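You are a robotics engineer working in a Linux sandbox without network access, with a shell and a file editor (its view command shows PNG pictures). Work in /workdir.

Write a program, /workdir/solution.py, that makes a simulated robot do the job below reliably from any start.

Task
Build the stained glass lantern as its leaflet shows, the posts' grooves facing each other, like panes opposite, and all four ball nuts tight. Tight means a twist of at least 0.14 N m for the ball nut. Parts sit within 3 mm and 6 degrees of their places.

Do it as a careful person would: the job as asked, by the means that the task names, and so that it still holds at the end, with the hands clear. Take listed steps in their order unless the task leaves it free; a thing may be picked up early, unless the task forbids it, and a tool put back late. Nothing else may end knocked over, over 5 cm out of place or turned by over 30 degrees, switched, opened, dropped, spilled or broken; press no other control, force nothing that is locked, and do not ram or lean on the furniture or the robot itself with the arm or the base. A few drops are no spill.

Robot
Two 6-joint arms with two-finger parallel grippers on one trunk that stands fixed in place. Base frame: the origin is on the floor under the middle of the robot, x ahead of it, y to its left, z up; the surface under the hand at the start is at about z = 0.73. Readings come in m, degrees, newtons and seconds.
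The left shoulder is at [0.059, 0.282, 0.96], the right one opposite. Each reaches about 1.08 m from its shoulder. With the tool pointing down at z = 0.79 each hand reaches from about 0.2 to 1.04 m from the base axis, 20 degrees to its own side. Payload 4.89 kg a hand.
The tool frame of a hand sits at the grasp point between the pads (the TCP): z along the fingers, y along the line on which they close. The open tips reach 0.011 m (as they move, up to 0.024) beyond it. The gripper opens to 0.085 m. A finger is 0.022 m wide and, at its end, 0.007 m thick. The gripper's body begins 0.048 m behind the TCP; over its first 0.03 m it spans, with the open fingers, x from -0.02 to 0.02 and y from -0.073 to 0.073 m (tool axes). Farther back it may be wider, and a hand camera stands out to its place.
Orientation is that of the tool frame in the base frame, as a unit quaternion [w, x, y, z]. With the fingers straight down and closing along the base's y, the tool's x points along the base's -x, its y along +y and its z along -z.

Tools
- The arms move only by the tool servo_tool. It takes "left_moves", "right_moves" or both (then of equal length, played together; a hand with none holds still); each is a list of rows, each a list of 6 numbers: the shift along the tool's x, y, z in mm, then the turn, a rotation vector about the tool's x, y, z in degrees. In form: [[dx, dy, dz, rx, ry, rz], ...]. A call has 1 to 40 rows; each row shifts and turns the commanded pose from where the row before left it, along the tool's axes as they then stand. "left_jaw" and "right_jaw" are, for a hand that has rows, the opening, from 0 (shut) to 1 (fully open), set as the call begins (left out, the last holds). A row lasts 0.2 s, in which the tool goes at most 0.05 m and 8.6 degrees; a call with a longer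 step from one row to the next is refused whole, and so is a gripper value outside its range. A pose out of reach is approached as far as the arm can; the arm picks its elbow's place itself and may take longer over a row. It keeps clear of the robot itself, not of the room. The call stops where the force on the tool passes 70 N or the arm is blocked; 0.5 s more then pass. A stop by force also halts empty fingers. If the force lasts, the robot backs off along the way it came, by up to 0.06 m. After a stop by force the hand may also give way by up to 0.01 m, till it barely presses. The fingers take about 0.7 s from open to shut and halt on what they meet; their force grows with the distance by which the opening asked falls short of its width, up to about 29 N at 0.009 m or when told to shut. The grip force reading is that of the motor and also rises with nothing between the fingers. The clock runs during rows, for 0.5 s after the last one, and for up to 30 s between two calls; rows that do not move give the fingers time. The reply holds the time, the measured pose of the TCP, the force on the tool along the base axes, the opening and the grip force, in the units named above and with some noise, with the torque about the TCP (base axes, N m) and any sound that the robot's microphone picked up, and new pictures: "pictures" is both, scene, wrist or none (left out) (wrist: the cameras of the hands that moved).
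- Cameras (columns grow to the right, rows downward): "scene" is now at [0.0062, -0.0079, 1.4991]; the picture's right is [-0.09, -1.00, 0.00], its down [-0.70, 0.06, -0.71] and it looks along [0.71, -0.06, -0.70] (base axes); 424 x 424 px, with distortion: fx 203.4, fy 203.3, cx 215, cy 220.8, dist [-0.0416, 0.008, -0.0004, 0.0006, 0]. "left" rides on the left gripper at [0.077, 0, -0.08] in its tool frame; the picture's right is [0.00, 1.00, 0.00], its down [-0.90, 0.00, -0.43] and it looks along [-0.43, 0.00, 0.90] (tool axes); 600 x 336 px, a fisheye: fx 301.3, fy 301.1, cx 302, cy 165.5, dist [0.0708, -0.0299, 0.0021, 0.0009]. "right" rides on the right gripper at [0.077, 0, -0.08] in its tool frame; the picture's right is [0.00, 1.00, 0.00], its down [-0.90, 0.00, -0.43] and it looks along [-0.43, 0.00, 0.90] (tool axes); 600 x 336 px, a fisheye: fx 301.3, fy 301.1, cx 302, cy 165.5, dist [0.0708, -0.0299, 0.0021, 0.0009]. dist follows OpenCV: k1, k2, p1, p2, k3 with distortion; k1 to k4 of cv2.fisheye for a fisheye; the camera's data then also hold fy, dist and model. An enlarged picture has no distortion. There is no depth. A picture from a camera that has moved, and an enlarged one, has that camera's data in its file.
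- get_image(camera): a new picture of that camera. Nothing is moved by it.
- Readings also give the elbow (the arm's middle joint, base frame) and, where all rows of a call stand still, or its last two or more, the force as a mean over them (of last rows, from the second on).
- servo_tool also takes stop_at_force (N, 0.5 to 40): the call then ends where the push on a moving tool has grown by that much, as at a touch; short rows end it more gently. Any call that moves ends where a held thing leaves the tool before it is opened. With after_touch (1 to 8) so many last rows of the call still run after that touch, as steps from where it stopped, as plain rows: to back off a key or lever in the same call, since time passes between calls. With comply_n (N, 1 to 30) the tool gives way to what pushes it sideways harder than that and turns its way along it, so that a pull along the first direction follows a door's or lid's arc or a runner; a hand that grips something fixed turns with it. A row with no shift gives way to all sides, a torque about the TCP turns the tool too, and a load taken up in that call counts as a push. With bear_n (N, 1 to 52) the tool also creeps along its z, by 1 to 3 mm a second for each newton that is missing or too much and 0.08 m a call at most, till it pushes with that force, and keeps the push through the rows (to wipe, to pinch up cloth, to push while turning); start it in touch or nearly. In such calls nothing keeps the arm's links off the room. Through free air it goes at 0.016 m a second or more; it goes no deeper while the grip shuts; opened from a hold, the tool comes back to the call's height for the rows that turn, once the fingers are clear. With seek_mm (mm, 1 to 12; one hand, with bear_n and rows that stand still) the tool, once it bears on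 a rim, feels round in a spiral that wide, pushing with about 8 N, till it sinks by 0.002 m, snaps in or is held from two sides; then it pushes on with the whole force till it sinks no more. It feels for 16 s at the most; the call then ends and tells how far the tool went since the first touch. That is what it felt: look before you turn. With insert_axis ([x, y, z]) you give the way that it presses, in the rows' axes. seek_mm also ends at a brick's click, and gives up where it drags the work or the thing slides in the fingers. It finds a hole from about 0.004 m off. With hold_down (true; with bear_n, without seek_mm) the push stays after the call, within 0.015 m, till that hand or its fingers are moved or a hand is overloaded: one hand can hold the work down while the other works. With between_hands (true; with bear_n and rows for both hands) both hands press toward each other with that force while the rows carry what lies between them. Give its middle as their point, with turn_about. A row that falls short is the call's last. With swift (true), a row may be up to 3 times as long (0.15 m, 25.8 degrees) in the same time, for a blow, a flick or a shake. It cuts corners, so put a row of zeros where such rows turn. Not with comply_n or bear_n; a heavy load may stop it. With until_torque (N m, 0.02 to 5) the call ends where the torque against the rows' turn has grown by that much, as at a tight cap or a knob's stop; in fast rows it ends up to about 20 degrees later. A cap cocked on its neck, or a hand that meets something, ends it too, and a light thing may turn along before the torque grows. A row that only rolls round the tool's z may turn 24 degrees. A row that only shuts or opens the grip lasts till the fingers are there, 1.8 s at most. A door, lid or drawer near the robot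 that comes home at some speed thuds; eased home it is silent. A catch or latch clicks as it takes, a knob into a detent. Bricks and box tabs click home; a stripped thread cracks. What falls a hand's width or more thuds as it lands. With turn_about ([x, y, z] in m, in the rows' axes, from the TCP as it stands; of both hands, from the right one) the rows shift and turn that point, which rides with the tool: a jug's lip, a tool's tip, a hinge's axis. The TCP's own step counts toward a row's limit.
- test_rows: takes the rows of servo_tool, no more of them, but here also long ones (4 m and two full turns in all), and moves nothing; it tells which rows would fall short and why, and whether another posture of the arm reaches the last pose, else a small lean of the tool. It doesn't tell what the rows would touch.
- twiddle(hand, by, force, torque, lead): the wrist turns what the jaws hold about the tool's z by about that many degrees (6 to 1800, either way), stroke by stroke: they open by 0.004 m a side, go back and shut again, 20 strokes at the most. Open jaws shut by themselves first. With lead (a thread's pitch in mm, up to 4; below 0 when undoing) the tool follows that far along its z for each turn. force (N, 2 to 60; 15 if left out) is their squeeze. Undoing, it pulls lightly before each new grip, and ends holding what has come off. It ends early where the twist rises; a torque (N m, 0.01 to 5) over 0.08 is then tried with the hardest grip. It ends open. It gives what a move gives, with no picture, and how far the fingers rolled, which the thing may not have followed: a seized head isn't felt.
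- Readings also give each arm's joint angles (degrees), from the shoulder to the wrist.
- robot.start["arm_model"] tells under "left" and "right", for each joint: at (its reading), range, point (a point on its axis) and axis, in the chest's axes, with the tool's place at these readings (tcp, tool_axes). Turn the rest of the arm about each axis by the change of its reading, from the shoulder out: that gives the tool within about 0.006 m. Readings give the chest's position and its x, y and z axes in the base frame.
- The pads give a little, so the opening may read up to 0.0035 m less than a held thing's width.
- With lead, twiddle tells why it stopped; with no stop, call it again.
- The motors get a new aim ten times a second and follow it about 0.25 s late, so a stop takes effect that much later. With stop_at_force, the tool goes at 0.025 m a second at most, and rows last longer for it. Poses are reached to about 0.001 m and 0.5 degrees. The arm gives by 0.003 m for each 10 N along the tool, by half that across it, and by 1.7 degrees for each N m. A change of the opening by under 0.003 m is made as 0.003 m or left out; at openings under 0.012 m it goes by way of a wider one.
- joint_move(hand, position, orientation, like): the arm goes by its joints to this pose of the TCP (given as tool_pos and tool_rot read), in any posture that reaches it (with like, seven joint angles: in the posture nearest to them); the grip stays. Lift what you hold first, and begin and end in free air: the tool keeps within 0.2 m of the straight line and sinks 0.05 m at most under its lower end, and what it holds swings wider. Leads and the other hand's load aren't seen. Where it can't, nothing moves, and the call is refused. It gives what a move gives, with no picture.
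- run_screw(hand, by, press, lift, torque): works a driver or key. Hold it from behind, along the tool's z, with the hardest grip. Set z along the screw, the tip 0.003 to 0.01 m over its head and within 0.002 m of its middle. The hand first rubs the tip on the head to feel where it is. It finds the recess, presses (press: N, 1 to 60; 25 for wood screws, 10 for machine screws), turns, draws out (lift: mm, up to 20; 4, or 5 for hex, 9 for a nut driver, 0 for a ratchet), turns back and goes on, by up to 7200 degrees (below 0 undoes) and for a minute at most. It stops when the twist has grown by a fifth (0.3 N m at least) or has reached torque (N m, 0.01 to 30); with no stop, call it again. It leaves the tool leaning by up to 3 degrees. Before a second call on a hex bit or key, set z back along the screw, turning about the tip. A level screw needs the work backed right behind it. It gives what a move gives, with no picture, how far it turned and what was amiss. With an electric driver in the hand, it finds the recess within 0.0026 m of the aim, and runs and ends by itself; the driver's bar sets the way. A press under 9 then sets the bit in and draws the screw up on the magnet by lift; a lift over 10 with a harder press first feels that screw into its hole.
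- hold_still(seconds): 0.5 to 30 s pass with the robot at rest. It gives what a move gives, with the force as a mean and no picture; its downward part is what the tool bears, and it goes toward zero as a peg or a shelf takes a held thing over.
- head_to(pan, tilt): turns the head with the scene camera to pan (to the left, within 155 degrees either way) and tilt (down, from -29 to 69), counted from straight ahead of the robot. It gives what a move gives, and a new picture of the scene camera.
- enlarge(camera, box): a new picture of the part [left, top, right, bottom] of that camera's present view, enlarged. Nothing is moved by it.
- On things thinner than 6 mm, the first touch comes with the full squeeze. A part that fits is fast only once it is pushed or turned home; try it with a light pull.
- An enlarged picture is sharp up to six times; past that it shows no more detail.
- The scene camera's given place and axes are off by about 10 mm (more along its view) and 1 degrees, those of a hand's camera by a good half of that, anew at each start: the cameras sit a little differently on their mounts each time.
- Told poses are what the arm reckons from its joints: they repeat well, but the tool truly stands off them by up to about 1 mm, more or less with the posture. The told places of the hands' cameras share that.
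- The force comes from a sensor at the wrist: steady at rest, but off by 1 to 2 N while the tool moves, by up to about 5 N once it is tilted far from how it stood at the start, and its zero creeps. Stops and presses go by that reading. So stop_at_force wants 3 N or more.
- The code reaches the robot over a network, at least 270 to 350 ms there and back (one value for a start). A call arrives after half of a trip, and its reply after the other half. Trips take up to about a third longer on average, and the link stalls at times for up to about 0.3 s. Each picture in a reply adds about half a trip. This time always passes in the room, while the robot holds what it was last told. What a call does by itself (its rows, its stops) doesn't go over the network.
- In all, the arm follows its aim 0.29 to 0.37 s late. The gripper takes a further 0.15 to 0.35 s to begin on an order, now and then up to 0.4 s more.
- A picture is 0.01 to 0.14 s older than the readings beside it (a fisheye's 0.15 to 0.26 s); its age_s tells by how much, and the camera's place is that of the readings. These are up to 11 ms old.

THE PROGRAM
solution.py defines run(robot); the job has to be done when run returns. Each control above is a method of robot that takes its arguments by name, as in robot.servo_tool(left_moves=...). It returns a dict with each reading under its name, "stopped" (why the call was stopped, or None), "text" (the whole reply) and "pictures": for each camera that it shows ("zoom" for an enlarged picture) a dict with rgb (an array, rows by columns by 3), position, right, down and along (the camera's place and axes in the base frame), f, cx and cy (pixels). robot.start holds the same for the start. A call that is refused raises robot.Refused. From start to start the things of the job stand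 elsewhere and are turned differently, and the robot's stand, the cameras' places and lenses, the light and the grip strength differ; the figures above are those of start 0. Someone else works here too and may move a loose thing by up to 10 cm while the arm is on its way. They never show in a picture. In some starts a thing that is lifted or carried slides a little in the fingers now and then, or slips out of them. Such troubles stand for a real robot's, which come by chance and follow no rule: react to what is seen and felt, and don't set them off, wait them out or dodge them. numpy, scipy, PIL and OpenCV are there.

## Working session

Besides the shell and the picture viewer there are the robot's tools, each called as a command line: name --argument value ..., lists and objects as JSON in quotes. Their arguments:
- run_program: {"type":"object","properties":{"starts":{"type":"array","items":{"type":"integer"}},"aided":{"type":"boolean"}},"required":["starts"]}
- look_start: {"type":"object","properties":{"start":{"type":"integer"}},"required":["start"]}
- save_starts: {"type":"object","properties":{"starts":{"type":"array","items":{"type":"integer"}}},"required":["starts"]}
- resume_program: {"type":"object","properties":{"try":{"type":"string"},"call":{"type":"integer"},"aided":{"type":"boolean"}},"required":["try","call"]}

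Start 0 reads:
time: 0.0
left_tool_pos: [0.6038, 0.2822, 1.0398]
left_tool_rot: [0.0, 0.0, 1.0, 0.0]
left_force: [0.0, 0.0, 0.0]
left_ft_torque: [0.0, 0.0, 0.0]
left_grip_width: 0.0853
left_gripper_force: 0.1
left_joint angles: [0.4, 8.8, 0.0, 95.7, 104.5, 90.0, 0.4]
left_elbow: [0.1251, 0.413, 1.3801]
right_tool_pos: [0.5635, -0.2361, 1.0673]
right_tool_rot: [-0.001, 0.0, 1.0, 0.0]
right_force: [0.0, 0.0, 0.0]
right_ft_torque: [0.0, 0.0, 0.0]
right_grip_width: 0.0853
right_gripper_force: 0.1
right_joint angles: [5.6, 4.7, 0.0, 96.2, 100.8, 90.0, 5.6]
right_elbow: [0.0941, -0.4099, 1.3839]
chest position: [-0.0001, -0.0, 0.9601]
chest axes: [[1.0, 0.0, 0.0], [0.0, 1.0, 0.0], [0.0, 0.0, 1.0]]
head pan, tilt: [-4.9, 44.5]
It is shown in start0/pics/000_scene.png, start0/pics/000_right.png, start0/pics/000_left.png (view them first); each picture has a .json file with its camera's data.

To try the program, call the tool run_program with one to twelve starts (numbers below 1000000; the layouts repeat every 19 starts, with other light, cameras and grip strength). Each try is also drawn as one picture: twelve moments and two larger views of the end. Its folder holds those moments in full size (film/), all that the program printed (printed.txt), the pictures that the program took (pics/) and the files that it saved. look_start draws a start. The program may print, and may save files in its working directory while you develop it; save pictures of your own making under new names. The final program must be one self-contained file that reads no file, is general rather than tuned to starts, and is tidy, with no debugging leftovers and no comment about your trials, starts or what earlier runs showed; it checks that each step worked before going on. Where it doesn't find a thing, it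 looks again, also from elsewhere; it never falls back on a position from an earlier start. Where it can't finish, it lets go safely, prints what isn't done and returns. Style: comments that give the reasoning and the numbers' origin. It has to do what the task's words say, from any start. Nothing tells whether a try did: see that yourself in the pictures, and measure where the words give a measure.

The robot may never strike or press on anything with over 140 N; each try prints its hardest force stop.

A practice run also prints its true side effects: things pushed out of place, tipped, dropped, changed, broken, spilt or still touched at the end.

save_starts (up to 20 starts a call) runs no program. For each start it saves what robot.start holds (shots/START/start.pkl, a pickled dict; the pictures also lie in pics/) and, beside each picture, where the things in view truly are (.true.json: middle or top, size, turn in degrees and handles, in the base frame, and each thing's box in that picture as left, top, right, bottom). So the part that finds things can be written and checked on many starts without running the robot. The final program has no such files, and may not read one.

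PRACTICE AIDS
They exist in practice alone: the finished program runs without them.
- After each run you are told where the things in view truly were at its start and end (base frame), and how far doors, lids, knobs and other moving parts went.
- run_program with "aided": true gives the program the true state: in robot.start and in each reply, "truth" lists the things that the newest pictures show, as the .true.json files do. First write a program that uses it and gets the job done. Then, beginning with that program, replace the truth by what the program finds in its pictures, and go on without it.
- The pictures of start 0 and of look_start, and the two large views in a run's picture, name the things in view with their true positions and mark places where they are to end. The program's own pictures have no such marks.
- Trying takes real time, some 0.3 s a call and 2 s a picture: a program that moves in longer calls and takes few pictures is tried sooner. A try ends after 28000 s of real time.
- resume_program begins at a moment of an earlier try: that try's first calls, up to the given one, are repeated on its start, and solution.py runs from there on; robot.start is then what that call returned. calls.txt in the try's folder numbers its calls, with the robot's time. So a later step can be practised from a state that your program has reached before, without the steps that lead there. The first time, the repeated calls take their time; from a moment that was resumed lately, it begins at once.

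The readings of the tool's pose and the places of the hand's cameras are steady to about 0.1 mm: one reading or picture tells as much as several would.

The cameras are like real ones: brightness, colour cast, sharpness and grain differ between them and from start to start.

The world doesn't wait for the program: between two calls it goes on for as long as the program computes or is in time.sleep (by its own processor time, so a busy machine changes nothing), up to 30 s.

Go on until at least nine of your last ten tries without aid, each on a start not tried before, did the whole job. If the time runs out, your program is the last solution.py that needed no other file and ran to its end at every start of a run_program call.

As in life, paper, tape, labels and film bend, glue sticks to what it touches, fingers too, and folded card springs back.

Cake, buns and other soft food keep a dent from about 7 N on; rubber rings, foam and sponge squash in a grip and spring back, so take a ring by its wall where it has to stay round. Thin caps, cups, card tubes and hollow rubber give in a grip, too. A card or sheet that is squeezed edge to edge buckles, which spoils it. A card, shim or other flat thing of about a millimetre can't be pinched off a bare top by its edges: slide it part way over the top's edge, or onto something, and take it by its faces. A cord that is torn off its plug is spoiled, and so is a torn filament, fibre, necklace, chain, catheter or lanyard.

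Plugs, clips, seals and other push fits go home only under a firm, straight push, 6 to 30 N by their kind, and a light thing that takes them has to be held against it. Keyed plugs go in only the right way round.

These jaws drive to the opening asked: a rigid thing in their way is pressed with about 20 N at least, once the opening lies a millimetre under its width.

```bash
cd /workdir; ls -laR . | head -50; cat start0/pics/*.json; nproc; free -g; python3 -V; pip list 2>/dev/null
```

```text
.:
total 16
drwxr-xr-x  4 agent agent 4096 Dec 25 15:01 .
drwxr-xr-x 22 root  root  4096 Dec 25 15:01 ..
drwxr-xr-x  2 agent agent 4096 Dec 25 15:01 pics
drwxr-xr-x  3 agent agent 4096 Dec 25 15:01 start0

./pics:
total 8
drwxr-xr-x 2 agent agent 4096 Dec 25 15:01 .
drwxr-xr-x 4 agent agent 4096 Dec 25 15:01 ..

./start0:
total 12
drwxr-xr-x 3 agent agent 4096 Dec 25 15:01 .
drwxr-xr-x 4 agent agent 4096 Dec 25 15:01 ..
drwxr-xr-x 2 agent agent 4096 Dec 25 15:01 pics

./start0/pics:
total 872
drwxr-xr-x 2 agent agent   4096 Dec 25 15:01 .
drwxr-xr-x 3 agent agent   4096 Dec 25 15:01 ..
-rw-r--r-- 1 agent agent    269 Jan  1  1970 000_left.json
-rw-r--r-- 1 agent agent 309420 Jan  1  1970 000_left.png
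-rw-r--r-- 1 agent agent    272 Jan  1  1970 000_right.json
-rw-r--r-- 1 agent agent 314243 Jan  1  1970 000_right.png
-rw-r--r-- 1 agent agent    278 Jan  1  1970 000_scene.json
-rw-r--r-- 1 agent agent 245235 Jan  1  1970 000_scene.png
{"position": [0.5268, 0.2819, 1.1202], "right": [-0.0004, 1.0, -0.0014], "down": [0.902, 0.001, 0.4317], "along": [0.4317, -0.001, -0.902], "f": 301.3, "cx": 302.0, "cy": 165.5, "fy": 301.1, "dist": [0.0708, -0.0299, 0.0021, 0.0009], "model": "fisheye", "age_s": 0.212}{"position": [0.4861, -0.236, 1.1477], "right": [-0.0006, 1.0, -0.0019], "down": [0.9033, 0.0014, 0.4291], "along": [0.4291, -0.0014, -0.9033], "f": 301.3, "cx": 302.0, "cy": 165.5, "fy": 301.1, "dist": [0.0708, -0.0299, 0.0021, 0.0009], "model": "fisheye", "age_s": 0.21}{"position": [0.0062, -0.0079, 1.4991], "right": [-0.0852, -0.9964, 0.0], "down": [-0.6982, 0.0597, -0.7134], "along": [0.7108, -0.0608, -0.7007], "f": 203.4, "cx": 215.0, "cy": 220.8, "fy": 203.3, "dist": [-0.0416, 0.008, -0.0004, 0.0006, 0], "model": "radial", "age_s": 0.053}2
               total        used        free      shared  buff/cache   available
Mem:               3           0           3           0           0           3
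Swap:              0           0           0
Python 3.13.15
```

View /workdir/start0/pics/000_scene.png

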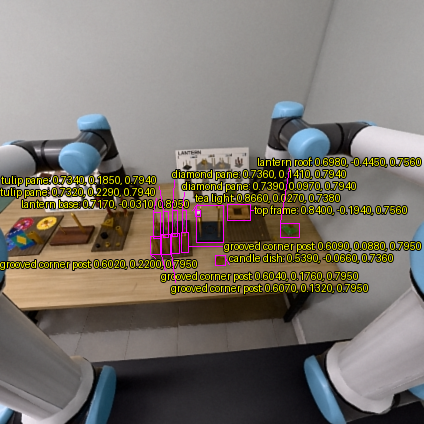

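View /workdir/start0/pics/000_right.png

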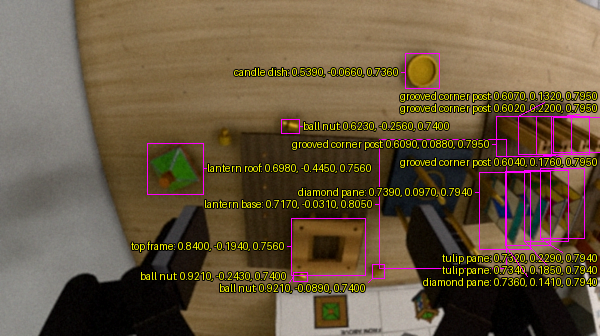

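View /workdir/start0/pics/000_left.png

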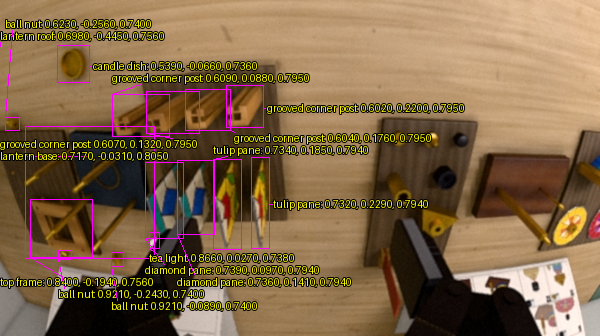

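save_starts --starts '[0,1,2,3,4,5,6,7,8,9,10,11,12,13,14,15,16,17,18]'

```text
shots/0: start.pkl, pics/000_scene.true.json, pics/000_right.true.json, pics/000_left.true.json
shots/1: start.pkl, pics/000_scene.true.json, pics/000_right.true.json, pics/000_left.true.json
shots/2: start.pkl, pics/000_scene.true.json, pics/000_right.true.json, pics/000_left.true.json
shots/3: start.pkl, pics/000_scene.true.json, pics/000_right.true.json, pics/000_left.true.json
shots/4: start.pkl, pics/000_scene.true.json, pics/000_right.true.json, pics/000_left.true.json
shots/5: start.pkl, pics/000_scene.true.json, pics/000_right.true.json, pics/000_left.true.json
shots/6: start.pkl, pics/000_scene.true.json, pics/000_right.true.json, pics/000_left.true.json
shots/7: start.pkl, pics/000_scene.true.json, pics/000_right.true.json, pics/000_left.true.json
shots/8: start.pkl, pics/000_scene.true.json, pics/000_right.true.json, pics/000_left.true.json
shots/9: start.pkl, pics/000_scene.true.json, pics/000_right.true.json, pics/000_left.true.json
shots/10: start.pkl, pics/000_scene.true.json, pics/000_right.true.json, pics/000_left.true.json
shots/11: start.pkl, pics/000_scene.true.json, pics/000_right.true.json, pics/000_left.true.json
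shots/12: start.pkl, pics/000_scene.true.json, pics/000_right.true.json, pics/000_left.true.json
shots/13: start.pkl, pics/000_scene.true.json, pics/000_right.true.json, pics/000_left.true.json
shots/14: start.pkl, pics/000_scene.true.json, pics/000_right.true.json, pics/000_left.true.json
shots/15: start.pkl, pics/000_scene.true.json, pics/000_right.true.json, pics/000_left.true.json
shots/16: start.pkl, pics/000_scene.true.json, pics/000_right.true.json, pics/000_left.true.json
shots/17: start.pkl, pics/000_scene.true.json, pics/000_right.true.json, pics/000_left.true.json
shots/18: start.pkl, pics/000_scene.true.json, pics/000_right.true.json, pics/000_left.true.json
```

```bash
cd /workdir; ls -R shots | head -40; python3 -c "
import numpy, scipy, cv2, PIL
print(numpy.__version__, scipy.__version__, cv2.__version__, PIL.__version__)"; cat shots/0/pics/*.true.json; python3 -c "import matplotlib" ; python3 -c "import mujoco"; python3 -c "import numba"; which gcc g++
```

```text
shots:
0
1
10
11
12
13
14
15
16
17
18
2
3
4
5
6
7
8
9

shots/0:
pics
start.pkl

shots/0/pics:
000_left.json
000_left.png
000_left.true.json
000_right.json
000_right.png
000_right.true.json
000_scene.json
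000_scene.png
000_scene.true.json

shots/1:
pics
start.pkl

2.3.5 1.16.1 4.12.0 12.3.0
{"time_s": 0.0, "things": [{"name": "lantern base", "centre": [0.717, -0.031, 0.805], "size": [0.132, 0.132, 0.15], "yaw": -94.0, "tilt": 0, "foot_top_z": [0.73, 0.88], "box": [25, 126, 154, 258]}, {"name": "candle dish", "centre": [0.539, -0.066, 0.736], "size": [0.046, 0.046, 0.012], "yaw": 128.0, "tilt": 0, "foot_top_z": [0.73, 0.742], "box": [57, 45, 89, 82]}, {"name": "tea light", "centre": [0.866, 0.027, 0.738], "size": [0.038, 0.038, 0.017], "yaw": -75.0, "tilt": 0, "foot_top_z": [0.73, 0.747], "box": [149, 232, 159, 248]}, {"name": "grooved corner post", "centre": [0.602, 0.22, 0.795], "size": [0.02, 0.02, 0.11], "yaw": -177.0, "tilt": 0, "foot_top_z": [0.74, 0.85], "box": [226, 85, 263, 127]}, {"name": "grooved corner post", "centre": [0.604, 0.176, 0.795], "size": [0.02, 0.02, 0.11], "yaw": 93.0, "tilt": 0, "foot_top_z": [0.74, 0.85], "box": [185, 89, 230, 130]}, {"name": "grooved corner post", "centre": [0.607, 0.132, 0.795], "size": [0.02, 0.02, 0.11], "yaw": -87.0, "tilt": 0, "foot_top_z": [0.74, 0.85], "box": [146, 91, 199, 133]}, {"name": "grooved corner post", "centre": [0.609, 0.088, 0.795], "size": [0.02, 0.02, 0.11], "yaw": 93.0, "tilt": 0, "foot_top_z": [0.74, 0.85], "box": [112, 94, 169, 136]}, {"name": "tulip pane", "centre": [0.732, 0.229, 0.794], "size": [0.077, 0.004, 0.108], "yaw": -177.0, "tilt": 2, "foot_top_z": [0.74, 0.848], "box": [251, 157, 269, 248]}, {"name": "diamond pane", "centre": [0.739, 0.097, 0.794], "size": [0.077, 0.004, 0.108], "yaw": -177.0, "tilt": 2, "foot_top_z": [0.74, 0.848], "box": [145, 162, 183, 238]}, {"name": "tulip pane", "centre": [0.734, 0.185, 0.794], "size": [0.077, 0.004, 0.108], "yaw": -177.0, "tilt": 2, "foot_top_z": [0.74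, 0.848], "box": [213, 159, 241, 249]}, {"name": "diamond pane", "centre": [0.736, 0.141, 0.794], "size": [0.077, 0.004, 0.108], "yaw": -177.0, "tilt": 2, "foot_top_z": [0.74, 0.848], "box": [177, 160, 214, 234]}, {"name": "top frame", "centre": [0.84, -0.194, 0.756], "size": [0.118, 0.118, 0.008], "yaw": 87.0, "tilt": 0, "foot_top_z": [0.752, 0.76], "box": [30, 199, 92, 257]}, {"name": "lantern roof", "centre": [0.698, -0.445, 0.756], "size": [0.07, 0.07, 0.053], "yaw": -158.0, "tilt": 0, "foot_top_z": [0.73, 0.783], "box": [-38, 139, -10, 178]}, {"name": "ball nut", "centre": [0.623, -0.256, 0.74], "size": [0.02, 0.02, 0.024], "yaw": 161.0, "tilt": 88, "foot_top_z": [0.726, 0.754], "box": [5, 117, 19, 130]}, {"name": "ball nut", "centre": [0.921, -0.243, 0.74], "size": [0.02, 0.02, 0.024], "yaw": -114.0, "tilt": 90, "foot_top_z": [0.73, 0.75], "box": [58, 250, 71, 259]}, {"name": "ball nut", "centre": [0.921, -0.089, 0.74], "size": [0.02, 0.02, 0.024], "yaw": -9.0, "tilt": 90, "foot_top_z": [0.73, 0.75], "box": [111, 252, 123, 266]}]}{"time_s": 0.0, "things": [{"name": "lantern base", "centre": [0.717, -0.031, 0.805], "size": [0.132, 0.132, 0.15], "yaw": -94.0, "tilt": 0, "foot_top_z": [0.73, 0.88], "box": [379, 139, 506, 268]}, {"name": "candle dish", "centre": [0.539, -0.066, 0.736], "size": [0.046, 0.046, 0.012], "yaw": 128.0, "tilt": 0, "foot_top_z": [0.73, 0.742], "box": [405, 53, 439, 88]}, {"name": "tea light", "centre": [0.866, 0.027, 0.738], "size": [0.038, 0.038, 0.017], "yaw": -75.0, "tilt": 0, "foot_top_z": [0.73, 0.747]}, {"name": "grooved corner post", "centre": [0.602, 0.22, 0.795], "size": [0.02, 0.02, 0.11], "yaw": -177.0, "tilt": 0, "foot_top_z": [0.74, 0.85], "box": [553, 117, 605, 152]}, {"name": "grooved corner post", "centre": [0.604, 0.176, 0.795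], "size": [0.02, 0.02, 0.11], "yaw": 93.0, "tilt": 0, "foot_top_z": [0.74, 0.85], "box": [536, 116, 589, 154]}, {"name": "grooved corner post", "centre": [0.607, 0.132, 0.795], "size": [0.02, 0.02, 0.11], "yaw": -87.0, "tilt": 0, "foot_top_z": [0.74, 0.85], "box": [518, 116, 571, 154]}, {"name": "grooved corner post", "centre": [0.609, 0.088, 0.795], "size": [0.02, 0.02, 0.11], "yaw": 93.0, "tilt": 0, "foot_top_z": [0.74, 0.85], "box": [496, 116, 551, 156]}, {"name": "tulip pane", "centre": [0.732, 0.229, 0.794], "size": [0.077, 0.004, 0.108], "yaw": -177.0, "tilt": 2, "foot_top_z": [0.74, 0.848], "box": [540, 168, 584, 238]}, {"name": "diamond pane", "centre": [0.739, 0.097, 0.794], "size": [0.077, 0.004, 0.108], "yaw": -177.0, "tilt": 2, "foot_top_z": [0.74, 0.848], "box": [479, 172, 530, 249]}, {"name": "tulip pane", "centre": [0.734, 0.185, 0.794], "size": [0.077, 0.004, 0.108], "yaw": -177.0, "tilt": 2, "foot_top_z": [0.74, 0.848], "box": [524, 170, 568, 241]}, {"name": "diamond pane", "centre": [0.736, 0.141, 0.794], "size": [0.077, 0.004, 0.108], "yaw": -177.0, "tilt": 2, "foot_top_z": [0.74, 0.848], "box": [505, 171, 550, 245]}, {"name": "top frame", "centre": [0.84, -0.194, 0.756], "size": [0.118, 0.118, 0.008], "yaw": 87.0, "tilt": 0, "foot_top_z": [0.752, 0.76], "box": [291, 218, 365, 275]}, {"name": "lantern roof", "centre": [0.698, -0.445, 0.756], "size": [0.07, 0.07, 0.053], "yaw": -158.0, "tilt": 0, "foot_top_z": [0.73, 0.783], "box": [147, 143, 203, 194]}, {"name": "ball nut", "centre": [0.623, -0.256, 0.74], "size": [0.02, 0.02, 0.024], "yaw": 161.0, "tilt": 88, "foot_top_z": [0.726, 0.754], "box": [281, 119, 299, 133]}, {"name": "ball nut", "centre": [0.921, -0.243, 0.74], "size": [0.02, 0.02, 0.024], "yaw": -114.0, "tilt": 90, "foot_top_z": [0.73, 0.75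], "box": [293, 272, 307, 281]}, {"name": "ball nut", "centre": [0.921, -0.089, 0.74], "size": [0.02, 0.02, 0.024], "yaw": -9.0, "tilt": 90, "foot_top_z": [0.73, 0.75], "box": [372, 264, 384, 278]}]}{"time_s": 0.0, "things": [{"name": "lantern base", "centre": [0.717, -0.031, 0.805], "size": [0.132, 0.132, 0.15], "yaw": -94.0, "tilt": 0, "foot_top_z": [0.73, 0.88], "box": [196, 205, 223, 242]}, {"name": "candle dish", "centre": [0.539, -0.066, 0.736], "size": [0.046, 0.046, 0.012], "yaw": 128.0, "tilt": 0, "foot_top_z": [0.73, 0.742], "box": [215, 255, 225, 265]}, {"name": "tea light", "centre": [0.866, 0.027, 0.738], "size": [0.038, 0.038, 0.017], "yaw": -75.0, "tilt": 0, "foot_top_z": [0.73, 0.747], "box": [195, 210, 200, 216]}, {"name": "grooved corner post", "centre": [0.602, 0.22, 0.795], "size": [0.02, 0.02, 0.11], "yaw": -177.0, "tilt": 0, "foot_top_z": [0.74, 0.85], "box": [150, 236, 160, 254]}, {"name": "grooved corner post", "centre": [0.604, 0.176, 0.795], "size": [0.02, 0.02, 0.11], "yaw": 93.0, "tilt": 0, "foot_top_z": [0.74, 0.85], "box": [161, 234, 170, 254]}, {"name": "grooved corner post", "centre": [0.607, 0.132, 0.795], "size": [0.02, 0.02, 0.11], "yaw": -87.0, "tilt": 0, "foot_top_z": [0.74, 0.85], "box": [171, 233, 179, 253]}, {"name": "grooved corner post", "centre": [0.609, 0.088, 0.795], "size": [0.02, 0.02, 0.11], "yaw": 93.0, "tilt": 0, "foot_top_z": [0.74, 0.85], "box": [181, 232, 188, 252]}, {"name": "tulip pane", "centre": [0.732, 0.229, 0.794], "size": [0.077, 0.004, 0.108], "yaw": -177.0, "tilt": 2, "foot_top_z": [0.74, 0.848], "box": [153, 212, 160, 238]}, {"name": "diamond pane", "centre": [0.739, 0.097, 0.794], "size": [0.077, 0.004, 0.108], "yaw": -177.0, "tilt": 2, "foot_top_z": [0.74, 0.848], "box": [182, 210, 186, 232]}, {"name": "tulip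 pane", "centre": [0.734, 0.185, 0.794], "size": [0.077, 0.004, 0.108], "yaw": -177.0, "tilt": 2, "foot_top_z": [0.74, 0.848], "box": [163, 211, 168, 237]}, {"name": "diamond pane", "centre": [0.736, 0.141, 0.794], "size": [0.077, 0.004, 0.108], "yaw": -177.0, "tilt": 2, "foot_top_z": [0.74, 0.848], "box": [172, 210, 177, 236]}, {"name": "top frame", "centre": [0.84, -0.194, 0.756], "size": [0.118, 0.118, 0.008], "yaw": 87.0, "tilt": 0, "foot_top_z": [0.752, 0.76], "box": [227, 204, 250, 220]}, {"name": "lantern roof", "centre": [0.698, -0.445, 0.756], "size": [0.07, 0.07, 0.053], "yaw": -158.0, "tilt": 0, "foot_top_z": [0.73, 0.783], "box": [280, 223, 299, 237]}, {"name": "ball nut", "centre": [0.623, -0.256, 0.74], "size": [0.02, 0.02, 0.024], "yaw": 161.0, "tilt": 88, "foot_top_z": [0.726, 0.754]}, {"name": "ball nut", "centre": [0.921, -0.243, 0.74], "size": [0.02, 0.02, 0.024], "yaw": -114.0, "tilt": 90, "foot_top_z": [0.73, 0.75]}, {"name": "ball nut", "centre": [0.921, -0.089, 0.74], "size": [0.02, 0.02, 0.024], "yaw": -9.0, "tilt": 90, "foot_top_z": [0.73, 0.75]}]}Traceback (most recent call last):
  File "<string>", line 1, in <module>
    import matplotlib
ModuleNotFoundError: No module named 'matplotlib'
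Traceback (most recent call last):
  File "<string>", line 1, in <module>
    import numba
ModuleNotFoundError: No module named 'numba'
which: no gcc in (/usr/local/sbin:/usr/local/bin:/usr/sbin:/usr/bin:/sbin:/bin)
which: no g++ in (/usr/local/sbin:/usr/local/bin:/usr/sbin:/usr/bin:/sbin:/bin)
```

```bash
cd /workdir; mkdir -p dev view; cat > dev/truth.py <<'EOF'
import json, glob, pickle, numpy as np
def truth(s):
    out=[]; seen=set()
    for c in ('scene','left','right'):
        for t in json.load(open(f'/workdir/shots/{s}/pics/000_{c}.true.json'))['things']:
            k=(t['name'],tuple(t['centre']))
            if k not in seen:
                seen.add(k); out.append(t)
    return out
if __name__=='__main__':
    for s in range(19):
        print('---',s)
        for t in truth(s):
            print('  ',t['name'],t['centre'],t['size'],t['yaw'],t['tilt'],t['foot_top_z'], {k:v for k,v in t.items() if k not in('name','centre','size','yaw','tilt','foot_top_z','box')} or '')
EOF
python3 dev/truth.py | head -130
python3 - <<'EOF'
import pickle
d=pickle.load(open('/workdir/shots/0/start.pkl','rb'))
for k,v in d.items():
    if k=='pictures':
        for c,p in v.items(): print(c,{a:(b.shape if a=='rgb' else b) for a,b in p.items()})
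    else: print(k,repr(v))
EOF
```

```text
--- 0
   lantern base [0.717, -0.031, 0.805] [0.132, 0.132, 0.15] -94.0 0 [0.73, 0.88] 
   candle dish [0.539, -0.066, 0.736] [0.046, 0.046, 0.012] 128.0 0 [0.73, 0.742] 
   tea light [0.866, 0.027, 0.738] [0.038, 0.038, 0.017] -75.0 0 [0.73, 0.747] 
   grooved corner post [0.602, 0.22, 0.795] [0.02, 0.02, 0.11] -177.0 0 [0.74, 0.85] 
   grooved corner post [0.604, 0.176, 0.795] [0.02, 0.02, 0.11] 93.0 0 [0.74, 0.85] 
   grooved corner post [0.607, 0.132, 0.795] [0.02, 0.02, 0.11] -87.0 0 [0.74, 0.85] 
   grooved corner post [0.609, 0.088, 0.795] [0.02, 0.02, 0.11] 93.0 0 [0.74, 0.85] 
   tulip pane [0.732, 0.229, 0.794] [0.077, 0.004, 0.108] -177.0 2 [0.74, 0.848] 
   diamond pane [0.739, 0.097, 0.794] [0.077, 0.004, 0.108] -177.0 2 [0.74, 0.848] 
   tulip pane [0.734, 0.185, 0.794] [0.077, 0.004, 0.108] -177.0 2 [0.74, 0.848] 
   diamond pane [0.736, 0.141, 0.794] [0.077, 0.004, 0.108] -177.0 2 [0.74, 0.848] 
   top frame [0.84, -0.194, 0.756] [0.118, 0.118, 0.008] 87.0 0 [0.752, 0.76] 
   lantern roof [0.698, -0.445, 0.756] [0.07, 0.07, 0.053] -158.0 0 [0.73, 0.783] 
   ball nut [0.623, -0.256, 0.74] [0.02, 0.02, 0.024] 161.0 88 [0.726, 0.754] 
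   ball nut [0.921, -0.243, 0.74] [0.02, 0.02, 0.024] -114.0 90 [0.73, 0.75] 
   ball nut [0.921, -0.089, 0.74] [0.02, 0.02, 0.024] -9.0 90 [0.73, 0.75] 
--- 1
   lantern base [0.707, -0.034, 0.805] [0.132, 0.132, 0.15] 153.0 0 [0.73, 0.88] 
   candle dish [0.548, -0.415, 0.736] [0.046, 0.046, 0.012] 57.0 0 [0.73, 0.742] 
   tea light [0.443, -0.09, 0.738] [0.038, 0.038, 0.017] -102.0 0 [0.73, 0.747] 
   grooved corner post [0.6, 0.265, 0.795] [0.02, 0.02, 0.11] -170.0 0 [0.74, 0.85] 
   grooved corner post [0.608, 0.221, 0.795] [0.02, 0.02, 0.11] 100.0 0 [0.74, 0.85] 
   grooved corner post [0.615, 0.178, 0.795] [0.02, 0.02, 0.11] -80.0 0 [0.74, 0.85] 
   grooved corner post [0.623, 0.135, 0.795] [0.02, 0.02, 0.11] 100.0 0 [0.74, 0.85] 
   tulip pane [0.728, 0.289, 0.794] [0.077, 0.004, 0.108] -170.0 2 [0.74, 0.848] 
   diamond pane [0.751, 0.159, 0.794] [0.077, 0.004, 0.108] -170.0 2 [0.74, 0.848] 
   tulip pane [0.735, 0.246, 0.794] [0.077, 0.004, 0.108] -170.0 2 [0.74, 0.848] 
   diamond pane [0.743, 0.202, 0.794] [0.077, 0.004, 0.108] -170.0 2 [0.74, 0.848] 
   top frame [0.733, -0.207, 0.756] [0.118, 0.118, 0.008] 90.0 0 [0.752, 0.76] 
   lantern roof [0.525, -0.226, 0.765] [0.07, 0.07, 0.053] 53.0 13 [0.728, 0.801] 
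   ball nut [0.56, -0.004, 0.74] [0.02, 0.02, 0.024] -64.0 90 [0.73, 0.75] 
   ball nut [0.482, -0.308, 0.74] [0.02, 0.02, 0.024] -127.0 90 [0.73, 0.75] 
   ball nut [0.67, -0.368, 0.74] [0.02, 0.02, 0.024] -106.0 90 [0.73, 0.75] 
--- 2
   lantern base [0.534, -0.121, 0.805] [0.132, 0.132, 0.15] -84.0 0 [0.73, 0.88] 
   candle dish [0.58, -0.535, 0.736] [0.046, 0.046, 0.012] 161.0 0 [0.73, 0.742] 
   tea light [0.391, -0.3, 0.738] [0.038, 0.038, 0.017] -142.0 0 [0.73, 0.747] 
   grooved corner post [0.486, 0.159, 0.795] [0.02, 0.02, 0.11] -167.0 0 [0.74, 0.85] 
   grooved corner post [0.495, 0.116, 0.795] [0.02, 0.02, 0.11] 103.0 0 [0.74, 0.85] 
   grooved corner post [0.505, 0.073, 0.795] [0.02, 0.02, 0.11] -77.0 0 [0.74, 0.85] 
   grooved corner post [0.514, 0.03, 0.795] [0.02, 0.02, 0.11] 103.0 0 [0.74, 0.85] 
   tulip pane [0.612, 0.188, 0.794] [0.077, 0.004, 0.108] -167.0 2 [0.74, 0.848] 
   diamond pane [0.641, 0.06, 0.794] [0.077, 0.004, 0.108] -167.0 2 [0.74, 0.848] 
   tulip pane [0.622, 0.145, 0.794] [0.077, 0.004, 0.108] -167.0 2 [0.74, 0.848] 
   diamond pane [0.631, 0.103, 0.794] [0.077, 0.004, 0.108] -167.0 2 [0.74, 0.848] 
   top frame [0.633, -0.307, 0.756] [0.118, 0.118, 0.008] 90.0 0 [0.752, 0.76] 
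   lantern roof [0.424, -0.401, 0.764] [0.07, 0.07, 0.053] -37.0 12 [0.728, 0.801] 
   ball nut [0.664, -0.216, 0.74] [0.02, 0.02, 0.024] -31.0 90 [0.73, 0.75] 
   ball nut [0.73, -0.211, 0.74] [0.02, 0.02, 0.024] -14.0 90 [0.73, 0.75] 
   ball nut [0.408, -0.224, 0.74] [0.02, 0.02, 0.024] 34.0 90 [0.73, 0.75] 
--- 3
   lantern base [0.84, -0.022, 0.805] [0.132, 0.132, 0.15] -94.0 0 [0.73, 0.88] 
   candle dish [0.721, -0.311, 0.742] [0.046, 0.046, 0.012] -134.0 16 [0.727, 0.757] 
   tea light [0.813, -0.131, 0.745] [0.038, 0.038, 0.017] -114.0 25 [0.727, 0.763] 
   grooved corner post [0.722, 0.287, 0.795] [0.02, 0.02, 0.11] 177.0 0 [0.74, 0.85] 
   grooved corner post [0.719, 0.243, 0.795] [0.02, 0.02, 0.11] 87.0 0 [0.74, 0.85] 
   grooved corner post [0.717, 0.199, 0.795] [0.02, 0.02, 0.11] -93.0 0 [0.74, 0.85] 
   grooved corner post [0.714, 0.155, 0.795] [0.02, 0.02, 0.11] 87.0 0 [0.74, 0.85] 
   tulip pane [0.852, 0.282, 0.794] [0.077, 0.004, 0.108] 177.0 2 [0.74, 0.848] 
   diamond pane [0.844, 0.15, 0.794] [0.077, 0.004, 0.108] 177.0 2 [0.74, 0.848] 
   tulip pane [0.849, 0.238, 0.794] [0.077, 0.004, 0.108] 177.0 2 [0.74, 0.848] 
   diamond pane [0.847, 0.194, 0.794] [0.077, 0.004, 0.108] 177.0 2 [0.74, 0.848] 
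   top frame [0.933, -0.207, 0.756] [0.118, 0.118, 0.008] 90.0 0 [0.752, 0.76] 
   lantern roof [0.758, -0.434, 0.756] [0.07, 0.07, 0.053] 36.0 0 [0.73, 0.783] 
   ball nut [0.954, -0.403, 0.74] [0.02, 0.02, 0.024] -17.0 90 [0.73, 0.75] 
   ball nut [0.968, -0.364, 0.74] [0.02, 0.02, 0.024] -101.0 88 [0.726, 0.754] 
   ball nut [0.949, -0.031, 0.74] [0.02, 0.02, 0.024] 77.0 90 [0.73, 0.75] 
--- 4
   lantern base [0.605, -0.073, 0.805] [0.132, 0.132, 0.15] -4.0 0 [0.73, 0.88] 
   candle dish [0.614, -0.26, 0.746] [0.046, 0.046, 0.012] -60.0 0 [0.74, 0.752] 
   tea light [0.821, -0.448, 0.738] [0.038, 0.038, 0.017] -68.0 0 [0.73, 0.747] 
   grooved corner post [0.539, 0.221, 0.795] [0.02, 0.02, 0.11] 174.0 0 [0.74, 0.85] 
   grooved corner post [0.535, 0.177, 0.795] [0.02, 0.02, 0.11] 84.0 0 [0.74, 0.85] 
   grooved corner post [0.53, 0.134, 0.795] [0.02, 0.02, 0.11] -96.0 0 [0.74, 0.85] 
   grooved corner post [0.526, 0.09, 0.795] [0.02, 0.02, 0.11] 84.0 0 [0.74, 0.85] 
   tulip pane [0.669, 0.21, 0.794] [0.077, 0.004, 0.108] 174.0 2 [0.74, 0.848] 
   diamond pane [0.656, 0.079, 0.794] [0.077, 0.004, 0.108] 174.0 2 [0.74, 0.848] 
   tulip pane [0.664, 0.166, 0.794] [0.077, 0.004, 0.108] 174.0 2 [0.74, 0.848] 
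   diamond pane [0.66, 0.122, 0.794] [0.077, 0.004, 0.108] 174.0 2 [0.74, 0.848] 
   top frame [0.74, -0.239, 0.756] [0.118, 0.118, 0.008] 92.0 0 [0.752, 0.76] 
   lantern roof [0.383, -0.169, 0.756] [0.07, 0.07, 0.053] -115.0 0 [0.73, 0.783] 
   ball nut [0.576, -0.401, 0.739] [0.02, 0.02, 0.024] -46.0 112 [0.722, 0.757] 
   ball nut [0.758, -0.36, 0.75] [0.02, 0.02, 0.024] -69.0 90 [0.74, 0.76] 
   ball nut [0.567, -0.189, 0.75] [0.02, 0.02, 0.024] -163.0 90 [0.74, 0.76] 
--- 5
   lantern base [0.679, -0.02, 0.805] [0.132, 0.132, 0.15] -3.0 0 [0.73, 0.88] 
   candle dish [0.43, -0.273, 0.736] [0.046, 0.046, 0.012] 29.0 0 [0.73, 0.742] 
   tea light [0.682, -0.16, 0.748] [0.038, 0.038, 0.017] -56.0 0 [0.74, 0.757] 
   grooved corner post [0.649, 0.239, 0.795] [0.02, 0.02, 0.11] -175.0 0 [0.74, 0.85] 
   grooved corner post [0.653, 0.195, 0.795] [0.02, 0.02, 0.11] 95.0 0 [0.74, 0.85] 
   grooved corner post [0.657, 0.151, 0.795] [0.02, 0.02, 0.11] -85.0 0 [0.74, 0.85] 
   grooved corner post [0.661, 0.107, 0.795] [0.02, 0.02, 0.11] 95.0 0 [0.74, 0.85] 
   tulip pane [0.778, 0.253, 0.794] [0.077, 0.004, 0.108] -175.0 2 [0.74, 0.848] 
   diamond pane [0.79, 0.121, 0.794] [0.077, 0.004, 0.108] -175.0 2 [0.74, 0.848] 
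   tulip pane [0.782, 0.209, 0.794] [0.077, 0.004, 0.108] -175.0 2 [0.74, 0.848] 
   diamond pane [0.786, 0.165, 0.794] [0.077, 0.004, 0.108] -175.0 2 [0.74, 0.848] 
   top frame [0.783, -0.207, 0.756] [0.118, 0.118, 0.008] 90.0 0 [0.752, 0.76] 
   lantern roof [0.833, -0.011, 0.756] [0.07, 0.07, 0.053] -164.0 0 [0.73, 0.783] 
   ball nut [0.829, -0.365, 0.74] [0.02, 0.02, 0.024] 119.0 90 [0.73, 0.75] 
   ball nut [0.541, -0.128, 0.74] [0.02, 0.02, 0.024] -171.0 90 [0.73, 0.75] 
   ball nut [0.873, -0.141, 0.74] [0.02, 0.02, 0.024] 14.0 90 [0.73, 0.75] 
--- 6
   lantern base [0.627, -0.076, 0.805] [0.132, 0.132, 0.15] 82.0 0 [0.73, 0.88] 
   candle dish [0.554, -0.278, 0.746] [0.046, 0.046, 0.012] 42.0 0 [0.74, 0.752] 
   tea light [0.505, -0.03, 0.738] [0.038, 0.038, 0.017] 34.0 0 [0.73, 0.747] 
   grooved corner post [0.604, 0.248, 0.795] [0.02, 0.02, 0.11] 162.0 0 [0.74, 0.85] 
   grooved corner post [0.59, 0.206, 0.795] [0.02, 0.02, 0.11] 72.0 0 [0.74, 0.85] 
   grooved corner post [0.576, 0.164, 0.795] [0.02, 0.02, 0.11] -108.0 0 [0.74, 0.85] 
   grooved corner post [0.562, 0.122, 0.795] [0.02, 0.02, 0.11] 72.0 0 [0.74, 0.85] 
   tulip pane [0.728, 0.208, 0.794] [0.077, 0.004, 0.108] 162.0 2 [0.74, 0.848] 
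   diamond pane [0.686, 0.083, 0.794] [0.077, 0.004, 0.108] 162.0 2 [0.74, 0.848] 
   tulip pane [0.714, 0.166, 0.794] [0.077, 0.004, 0.108] 162.0 2 [0.74, 0.848] 
   diamond pane [0.7, 0.125, 0.794] [0.077, 0.004, 0.108] 162.0 2 [0.74, 0.848] 
   top frame [0.723, -0.288, 0.756] [0.118, 0.118, 0.008] 100.0 0 [0.752, 0.76] 
   lantern roof [0.68, -0.456, 0.764] [0.07, 0.07, 0.053] -118.0 11 [0.728, 0.8] 
   ball nut [0.802, -0.413, 0.75] [0.02, 0.02, 0.024] -122.0 86 [0.736, 0.764] 
   ball nut [0.739, -0.157, 0.74] [0.02, 0.02, 0.024] 104.0 90 [0.73, 0.75] 
   ball nut [0.466, -0.364, 0.74] [0.02, 0.02, 0.024] -143.0 90 [0.73, 0.75] 
--- 7
   lantern base [0.691, -0.058, 0.805] [0.132, 0.132, 0.15] -175.0 0 [0.73, 0.88] 
   candle dish [0.462, -0.368, 0.745] [0.046, 0.046, 0.012] 179.0 25 [0.729, 0.76] 
   tea light [0.726, -0.389, 0.748] [0.038, 0.038, 0.017] 28.0 0 [0.74, 0.757] 
   grooved corner post [0.538, 0.233, 0.795] [0.02, 0.02, 0.11] 175.0 0 [0.74, 0.85] 
   grooved corner post [0.534, 0.189, 0.795] [0.02, 0.02, 0.11] 85.0 0 [0.74, 0.85] 
   grooved corner post [0.53, 0.146, 0.795] [0.02, 0.02, 0.11] -95.0 0 [0.74, 0.85] 
   grooved corner post [0.526, 0.102, 0.795] [0.02, 0.02, 0.11] 85.0 0 [0.74, 0.85] 
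   tulip pane [0.667, 0.223, 0.794] [0.077, 0.004, 0.108] 175.0 2 [0.74, 0.848] 
   diamond pane [0.655, 0.091, 0.794] [0.077, 0.004, 0.108] 175.0 2 [0.74, 0.848] 
   tulip pane [0.663, 0.179, 0.794] [0.077, 0.004, 0.108] 175.0 2 [0.74, 0.848] 
stopped None
text 'time: 0.0\nleft_tool_pos: [0.6038, 0.2822, 1.0398]\nleft_tool_rot: [0.0, 0.0, 1.0, 0.0]\nleft_force: [0.0, 0.0, 0.0]\nleft_ft_torque: [0.0, 0.0, 0.0]\nleft_grip_width: 0.0853\nleft_gripper_force: 0.1\nleft_joint angles: [0.4, 8.8, 0.0, 95.7, 104.5, 90.0, 0.4]\nleft_elbow: [0.1251, 0.413, 1.3801]\nright_tool_pos: [0.5635, -0.2361, 1.0673]\nright_tool_rot: [-0.001, 0.0, 1.0, 0.0]\nright_force: [0.0, 0.0, 0.0]\nright_ft_torque: [0.0, 0.0, 0.0]\nright_grip_width: 0.0853\nright_gripper_force: 0.1\nright_joint angles: [5.6, 4.7, 0.0, 96.2, 100.8, 90.0, 5.6]\nright_elbow: [0.0941, -0.4099, 1.3839]\nchest position: [-0.0001, -0.0, 0.9601]\nchest axes: [[1.0, 0.0, 0.0], [0.0, 1.0, 0.0], [0.0, 0.0, 1.0]]\nhead pan, tilt: [-4.9, 44.5]'
time 0.0
left_tool_pos [0.6038, 0.2822, 1.0398]
left_tool_rot [0.0, 0.0, 1.0, 0.0]
left_force [0.0, 0.0, 0.0]
left_ft_torque [0.0, 0.0, 0.0]
left_grip_width 0.0853
left_gripper_force 0.1
left_joint angles [0.4, 8.8, 0.0, 95.7, 104.5, 90.0, 0.4]
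left_elbow [0.1251, 0.413, 1.3801]
right_tool_pos [0.5635, -0.2361, 1.0673]
right_tool_rot [-0.001, 0.0, 1.0, 0.0]
right_force [0.0, 0.0, 0.0]
right_ft_torque [0.0, 0.0, 0.0]
right_grip_width 0.0853
right_gripper_force 0.1
right_joint angles [5.6, 4.7, 0.0, 96.2, 100.8, 90.0, 5.6]
right_elbow [0.0941, -0.4099, 1.3839]
chest position [-0.0001, -0.0, 0.9601]
chest axes [[1.0, 0.0, 0.0], [0.0, 1.0, 0.0], [0.0, 0.0, 1.0]]
head pan, tilt [-4.9, 44.5]
scene {'position': array([ 0.0062, -0.0079,  1.4991]), 'right': array([-0.0852, -0.9964,  0.    ]), 'down': array([-0.6982,  0.0597, -0.7134]), 'along': array([ 0.7108, -0.0608, -0.7007]), 'f': 203.4, 'cx': 215.0, 'cy': 220.8, 'fy': 203.3, 'dist': array([-0.0416,  0.008 , -0.0004,  0.0006,  0.    ]), 'model': 'radial', 'age_s': 0.053, 'rgb': (424, 424, 3)}
right {'position': array([ 0.4861, -0.236 ,  1.1477]), 'right': array([-6.0e-04,  1.0e+00, -1.9e-03]), 'down': array([0.9033, 0.0014, 0.4291]), 'along': array([ 0.4291, -0.0014, -0.9033]), 'f': 301.3, 'cx': 302.0, 'cy': 165.5, 'fy': 301.1, 'dist': array([ 0.0708, -0.0299,  0.0021,  0.0009]), 'model': 'fisheye', 'age_s': 0.21, 'rgb': (336, 600, 3)}
left {'position': array([0.5268, 0.2819, 1.1202]), 'right': array([-4.0e-04,  1.0e+00, -1.4e-03]), 'down': array([0.902 , 0.001 , 0.4317]), 'along': array([ 0.4317, -0.001 , -0.902 ]), 'f': 301.3, 'cx': 302.0, 'cy': 165.5, 'fy': 301.1, 'dist': array([ 0.0708, -0.0299,  0.0021,  0.0009]), 'model': 'fisheye', 'age_s': 0.212, 'rgb': (336, 600, 3)}
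arm_model {'left': {'at': [0.41, 8.8, 0.0, 95.68, 104.52, 89.97, 0.44], 'range': [[-170.0, 170.0], [-95.0, 112.0], [0.0, 0.0], [2.0, 164.0], [-66.0, 273.0], [-170.0, 170.0], [-175.0, 175.0]], 'point': [[0.06, 0.42, 0.0], [0.059, 0.282, 0.0], [0.059, 0.282, 0.0], [0.125, 0.4125, 0.42], [0.5045, 0.4098, 0.3219], [0.5036, 0.2828, 0.3219], [0.6037, 0.282, 0.222]], 'axis': [[0.0, 0.0, -1.0], [0.0072, 1.0, 0.0], [0.0, 0.0, 0.0], [0.0072, 1.0, 0.0], [-0.0072, -1.0, 0.0], [1.0, -0.0072, 0.0007], [-0.0007, 0.0005, 1.0]], 'slides': [False, False, False, False, False, False, False], 'tcp': [0.6037, 0.282, 0.08], 'tool_axes': [[-1.0, -0.0005, -0.0007], [-0.0005, 1.0, -0.0005], [0.0007, -0.0005, -1.0]]}, 'right': {'at': [5.62, 4.7, 0.0, 96.2, 100.78, 90.02, 5.57], 'range': [[-170.0, 170.0], [-95.0, 112.0], [0.0, 0.0], [2.0, 164.0], [-66.0, 273.0], [-170.0, 170.0], [-175.0, 175.0]], 'point': [[0.06, -0.42, 0.0], [0.0465, -0.2827, 0.0], [0.0465, -0.2827, 0.0], [0.094, -0.4096, 0.4236], [0.477, -0.3719, 0.3494], [0.4646, -0.2456, 0.3494], [0.5639, -0.2358, 0.2492]], 'axis': [[0.0, 0.0, 1.0], [-0.0979, 0.9952, 0.0], [0.0, 0.0, 0.0], [-0.0979, 0.9952, 0.0], [0.0979, -0.9952, 0.0], [-0.9952, -0.0979, 0.0022], [-0.0021, -0.0006, -1.0]], 'slides': [False, False, False, False, False, False, False], 'tcp': [0.5636, -0.2359, 0.1071], 'tool_axes': [[-1.0, -0.0008, 0.0021], [-0.0008, 1.0, -0.0006], [-0.0021, -0.0006, -1.0]]}}Traceback (most recent call last):
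  File "/workdir/dev/truth.py", line 14, in <module>
    print('  ',t['name'],t['centre'],t['size'],t['yaw'],t['tilt'],t['foot_top_z'], {k:v for k,v in t.items() if k not in('name','centre','size','yaw','tilt','foot_top_z','box')} or '')
    ~~~~~^^^^^^^^^^^^^^^^^^^^^^^^^^^^^^^^^^^^^^^^^^^^^^^^^^^^^^^^^^^^^^^^^^^^^^^^^^^^^^^^^^^^^^^^^^^^^^^^^^^^^^^^^^^^^^^^^^^^^^^^^^^^^^^^^^^^^^^^^^^^^^^^^^^^^^^^^^^^^^^^^^^^^^^^^^^^^^^
BrokenPipeError: [Errno 32] Broken pipe
```

```bash
cd /workdir; python3 - <<'EOF'
import pickle, numpy as np, cv2
ims=[]
for s in range(19):
    d=pickle.load(open(f'/workdir/shots/{s}/start.pkl','rb'))
    im=d['pictures']['scene']['rgb'].copy()
    cv2.putText(im,str(s),(5,30),0,1,(255,0,0),2)
    ims.append(im)
    print(s,im.shape,d['left_tool_pos'],d['right_tool_pos'],d['head pan, tilt'], d['pictures']['left']['rgb'].shape, d['pictures']['left']['f'], d['pictures']['scene']['f'],d['pictures']['scene']['position'])
ims.append(np.zeros_like(ims[0]))
g=np.vstack([np.hstack(ims[i*5:i*5+5]) for i in range(4)])
cv2.imwrite('view/all.png',g[...,::-1])
EOF
```

```text
0 (424, 424, 3) [0.6038, 0.2822, 1.0398] [0.5635, -0.2361, 1.0673] [-4.9, 44.5] (336, 600, 3) 301.3 203.4 [ 0.0062 -0.0079  1.4991]
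1 (424, 424, 3) [0.669, 0.3122, 1.0724] [0.5287, -0.1867, 1.0793] [-6.3, 50.3] (336, 600, 3) 301.3 230.4 [-1.0000e-04 -9.5000e-03  1.4901e+00]
2 (424, 424, 3) [0.6722, 0.2244, 0.9977] [0.497, -0.3641, 1.0072] [-14.2, 51.1] (336, 600, 3) 301.3 199.5 [-0.0031 -0.0209  1.489 ]
3 (424, 424, 3) [0.6105, 0.3399, 1.0729] [0.6042, -0.2591, 1.0816] [-2.5, 50.2] (336, 600, 3) 301.3 205.1 [ 4.0000e-04 -3.8000e-03  1.4902e+00]
4 (424, 424, 3) [0.5555, 0.2328, 1.0251] [0.5265, -0.2768, 1.0185] [-4.4, 52.6] (336, 600, 3) 301.3 193.1 [-0.0026 -0.0064  1.4867]
5 (424, 424, 3) [0.5607, 0.2384, 0.9985] [0.5385, -0.1539, 1.0719] [-5.2, 55.0] (336, 600, 3) 301.3 208.2 [-0.0055 -0.0074  1.4833]
6 (424, 424, 3) [0.6279, 0.2415, 1.075] [0.6428, -0.3545, 1.0096] [-2.1, 40.4] (336, 600, 3) 301.3 190.4 [ 0.0133 -0.0037  1.5034]
7 (424, 424, 3) [0.622, 0.2945, 1.0089] [0.5155, -0.2212, 1.0789] [-10.9, 48.6] (336, 600, 3) 301.3 178.2 [ 7.0000e-04 -1.6700e-02  1.4927e+00]
8 (424, 424, 3) [0.6818, 0.4037, 1.0611] [0.7043, -0.2605, 0.9979] [-10.0, 43.2] (336, 600, 3) 301.3 182.6 [ 0.0063 -0.0163  1.5013]
9 (424, 424, 3) [0.678, 0.3012, 1.0305] [0.5735, -0.2802, 1.0701] [-8.5, 48.6] (336, 600, 3) 301.3 189.9 [ 1.3000e-03 -1.3000e-02  1.4926e+00]
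10 (424, 424, 3) [0.5253, 0.1952, 1.0343] [0.6912, -0.3256, 1.0314] [-8.3, 48.0] (336, 600, 3) 301.3 230.5 [ 0.002  -0.0127  1.4935]
11 (424, 424, 3) [0.5752, 0.2637, 1.0634] [0.7087, -0.2869, 1.0191] [-6.3, 40.0] (336, 600, 3) 301.3 237.1 [ 0.01   -0.0106  1.5066]
12 (424, 424, 3) [0.5307, 0.1809, 1.0047] [0.5216, -0.2055, 1.0138] [-15.2, 54.9] (336, 600, 3) 301.3 223.3 [-0.008  -0.0211  1.4833]
13 (424, 424, 3) [0.5364, 0.2574, 1.0532] [0.5828, -0.2623, 0.9863] [-6.9, 56.7] (336, 600, 3) 301.3 204.3 [-0.008  -0.0094  1.4809]
14 (424, 424, 3) [0.6076, 0.1688, 0.9863] [0.4944, -0.34, 0.9912] [-18.3, 50.7] (336, 600, 3) 301.3 231.9 [-0.0045 -0.0271  1.4895]
15 (424, 424, 3) [0.5543, 0.3094, 0.9826] [0.5821, -0.1531, 1.0091] [-4.6, 45.8] (336, 600, 3) 301.3 185.2 [ 0.005  -0.0073  1.4972]
16 (424, 424, 3) [0.5218, 0.2048, 1.0265] [0.6351, -0.2208, 1.0312] [-7.8, 52.2] (336, 600, 3) 301.3 203.2 [-0.0026 -0.0114  1.4873]
17 (424, 424, 3) [0.6085, 0.3743, 1.0542] [0.5346, -0.1684, 1.0195] [-3.8, 59.8] (336, 600, 3) 301.3 227.9 [-0.0117 -0.0049  1.4768]
18 (424, 424, 3) [0.7211, 0.3081, 0.9819] [0.6154, -0.1736, 1.0418] [-4.1, 55.5] (336, 600, 3) 301.3 179.1 [-0.0061 -0.0058  1.4826]
```

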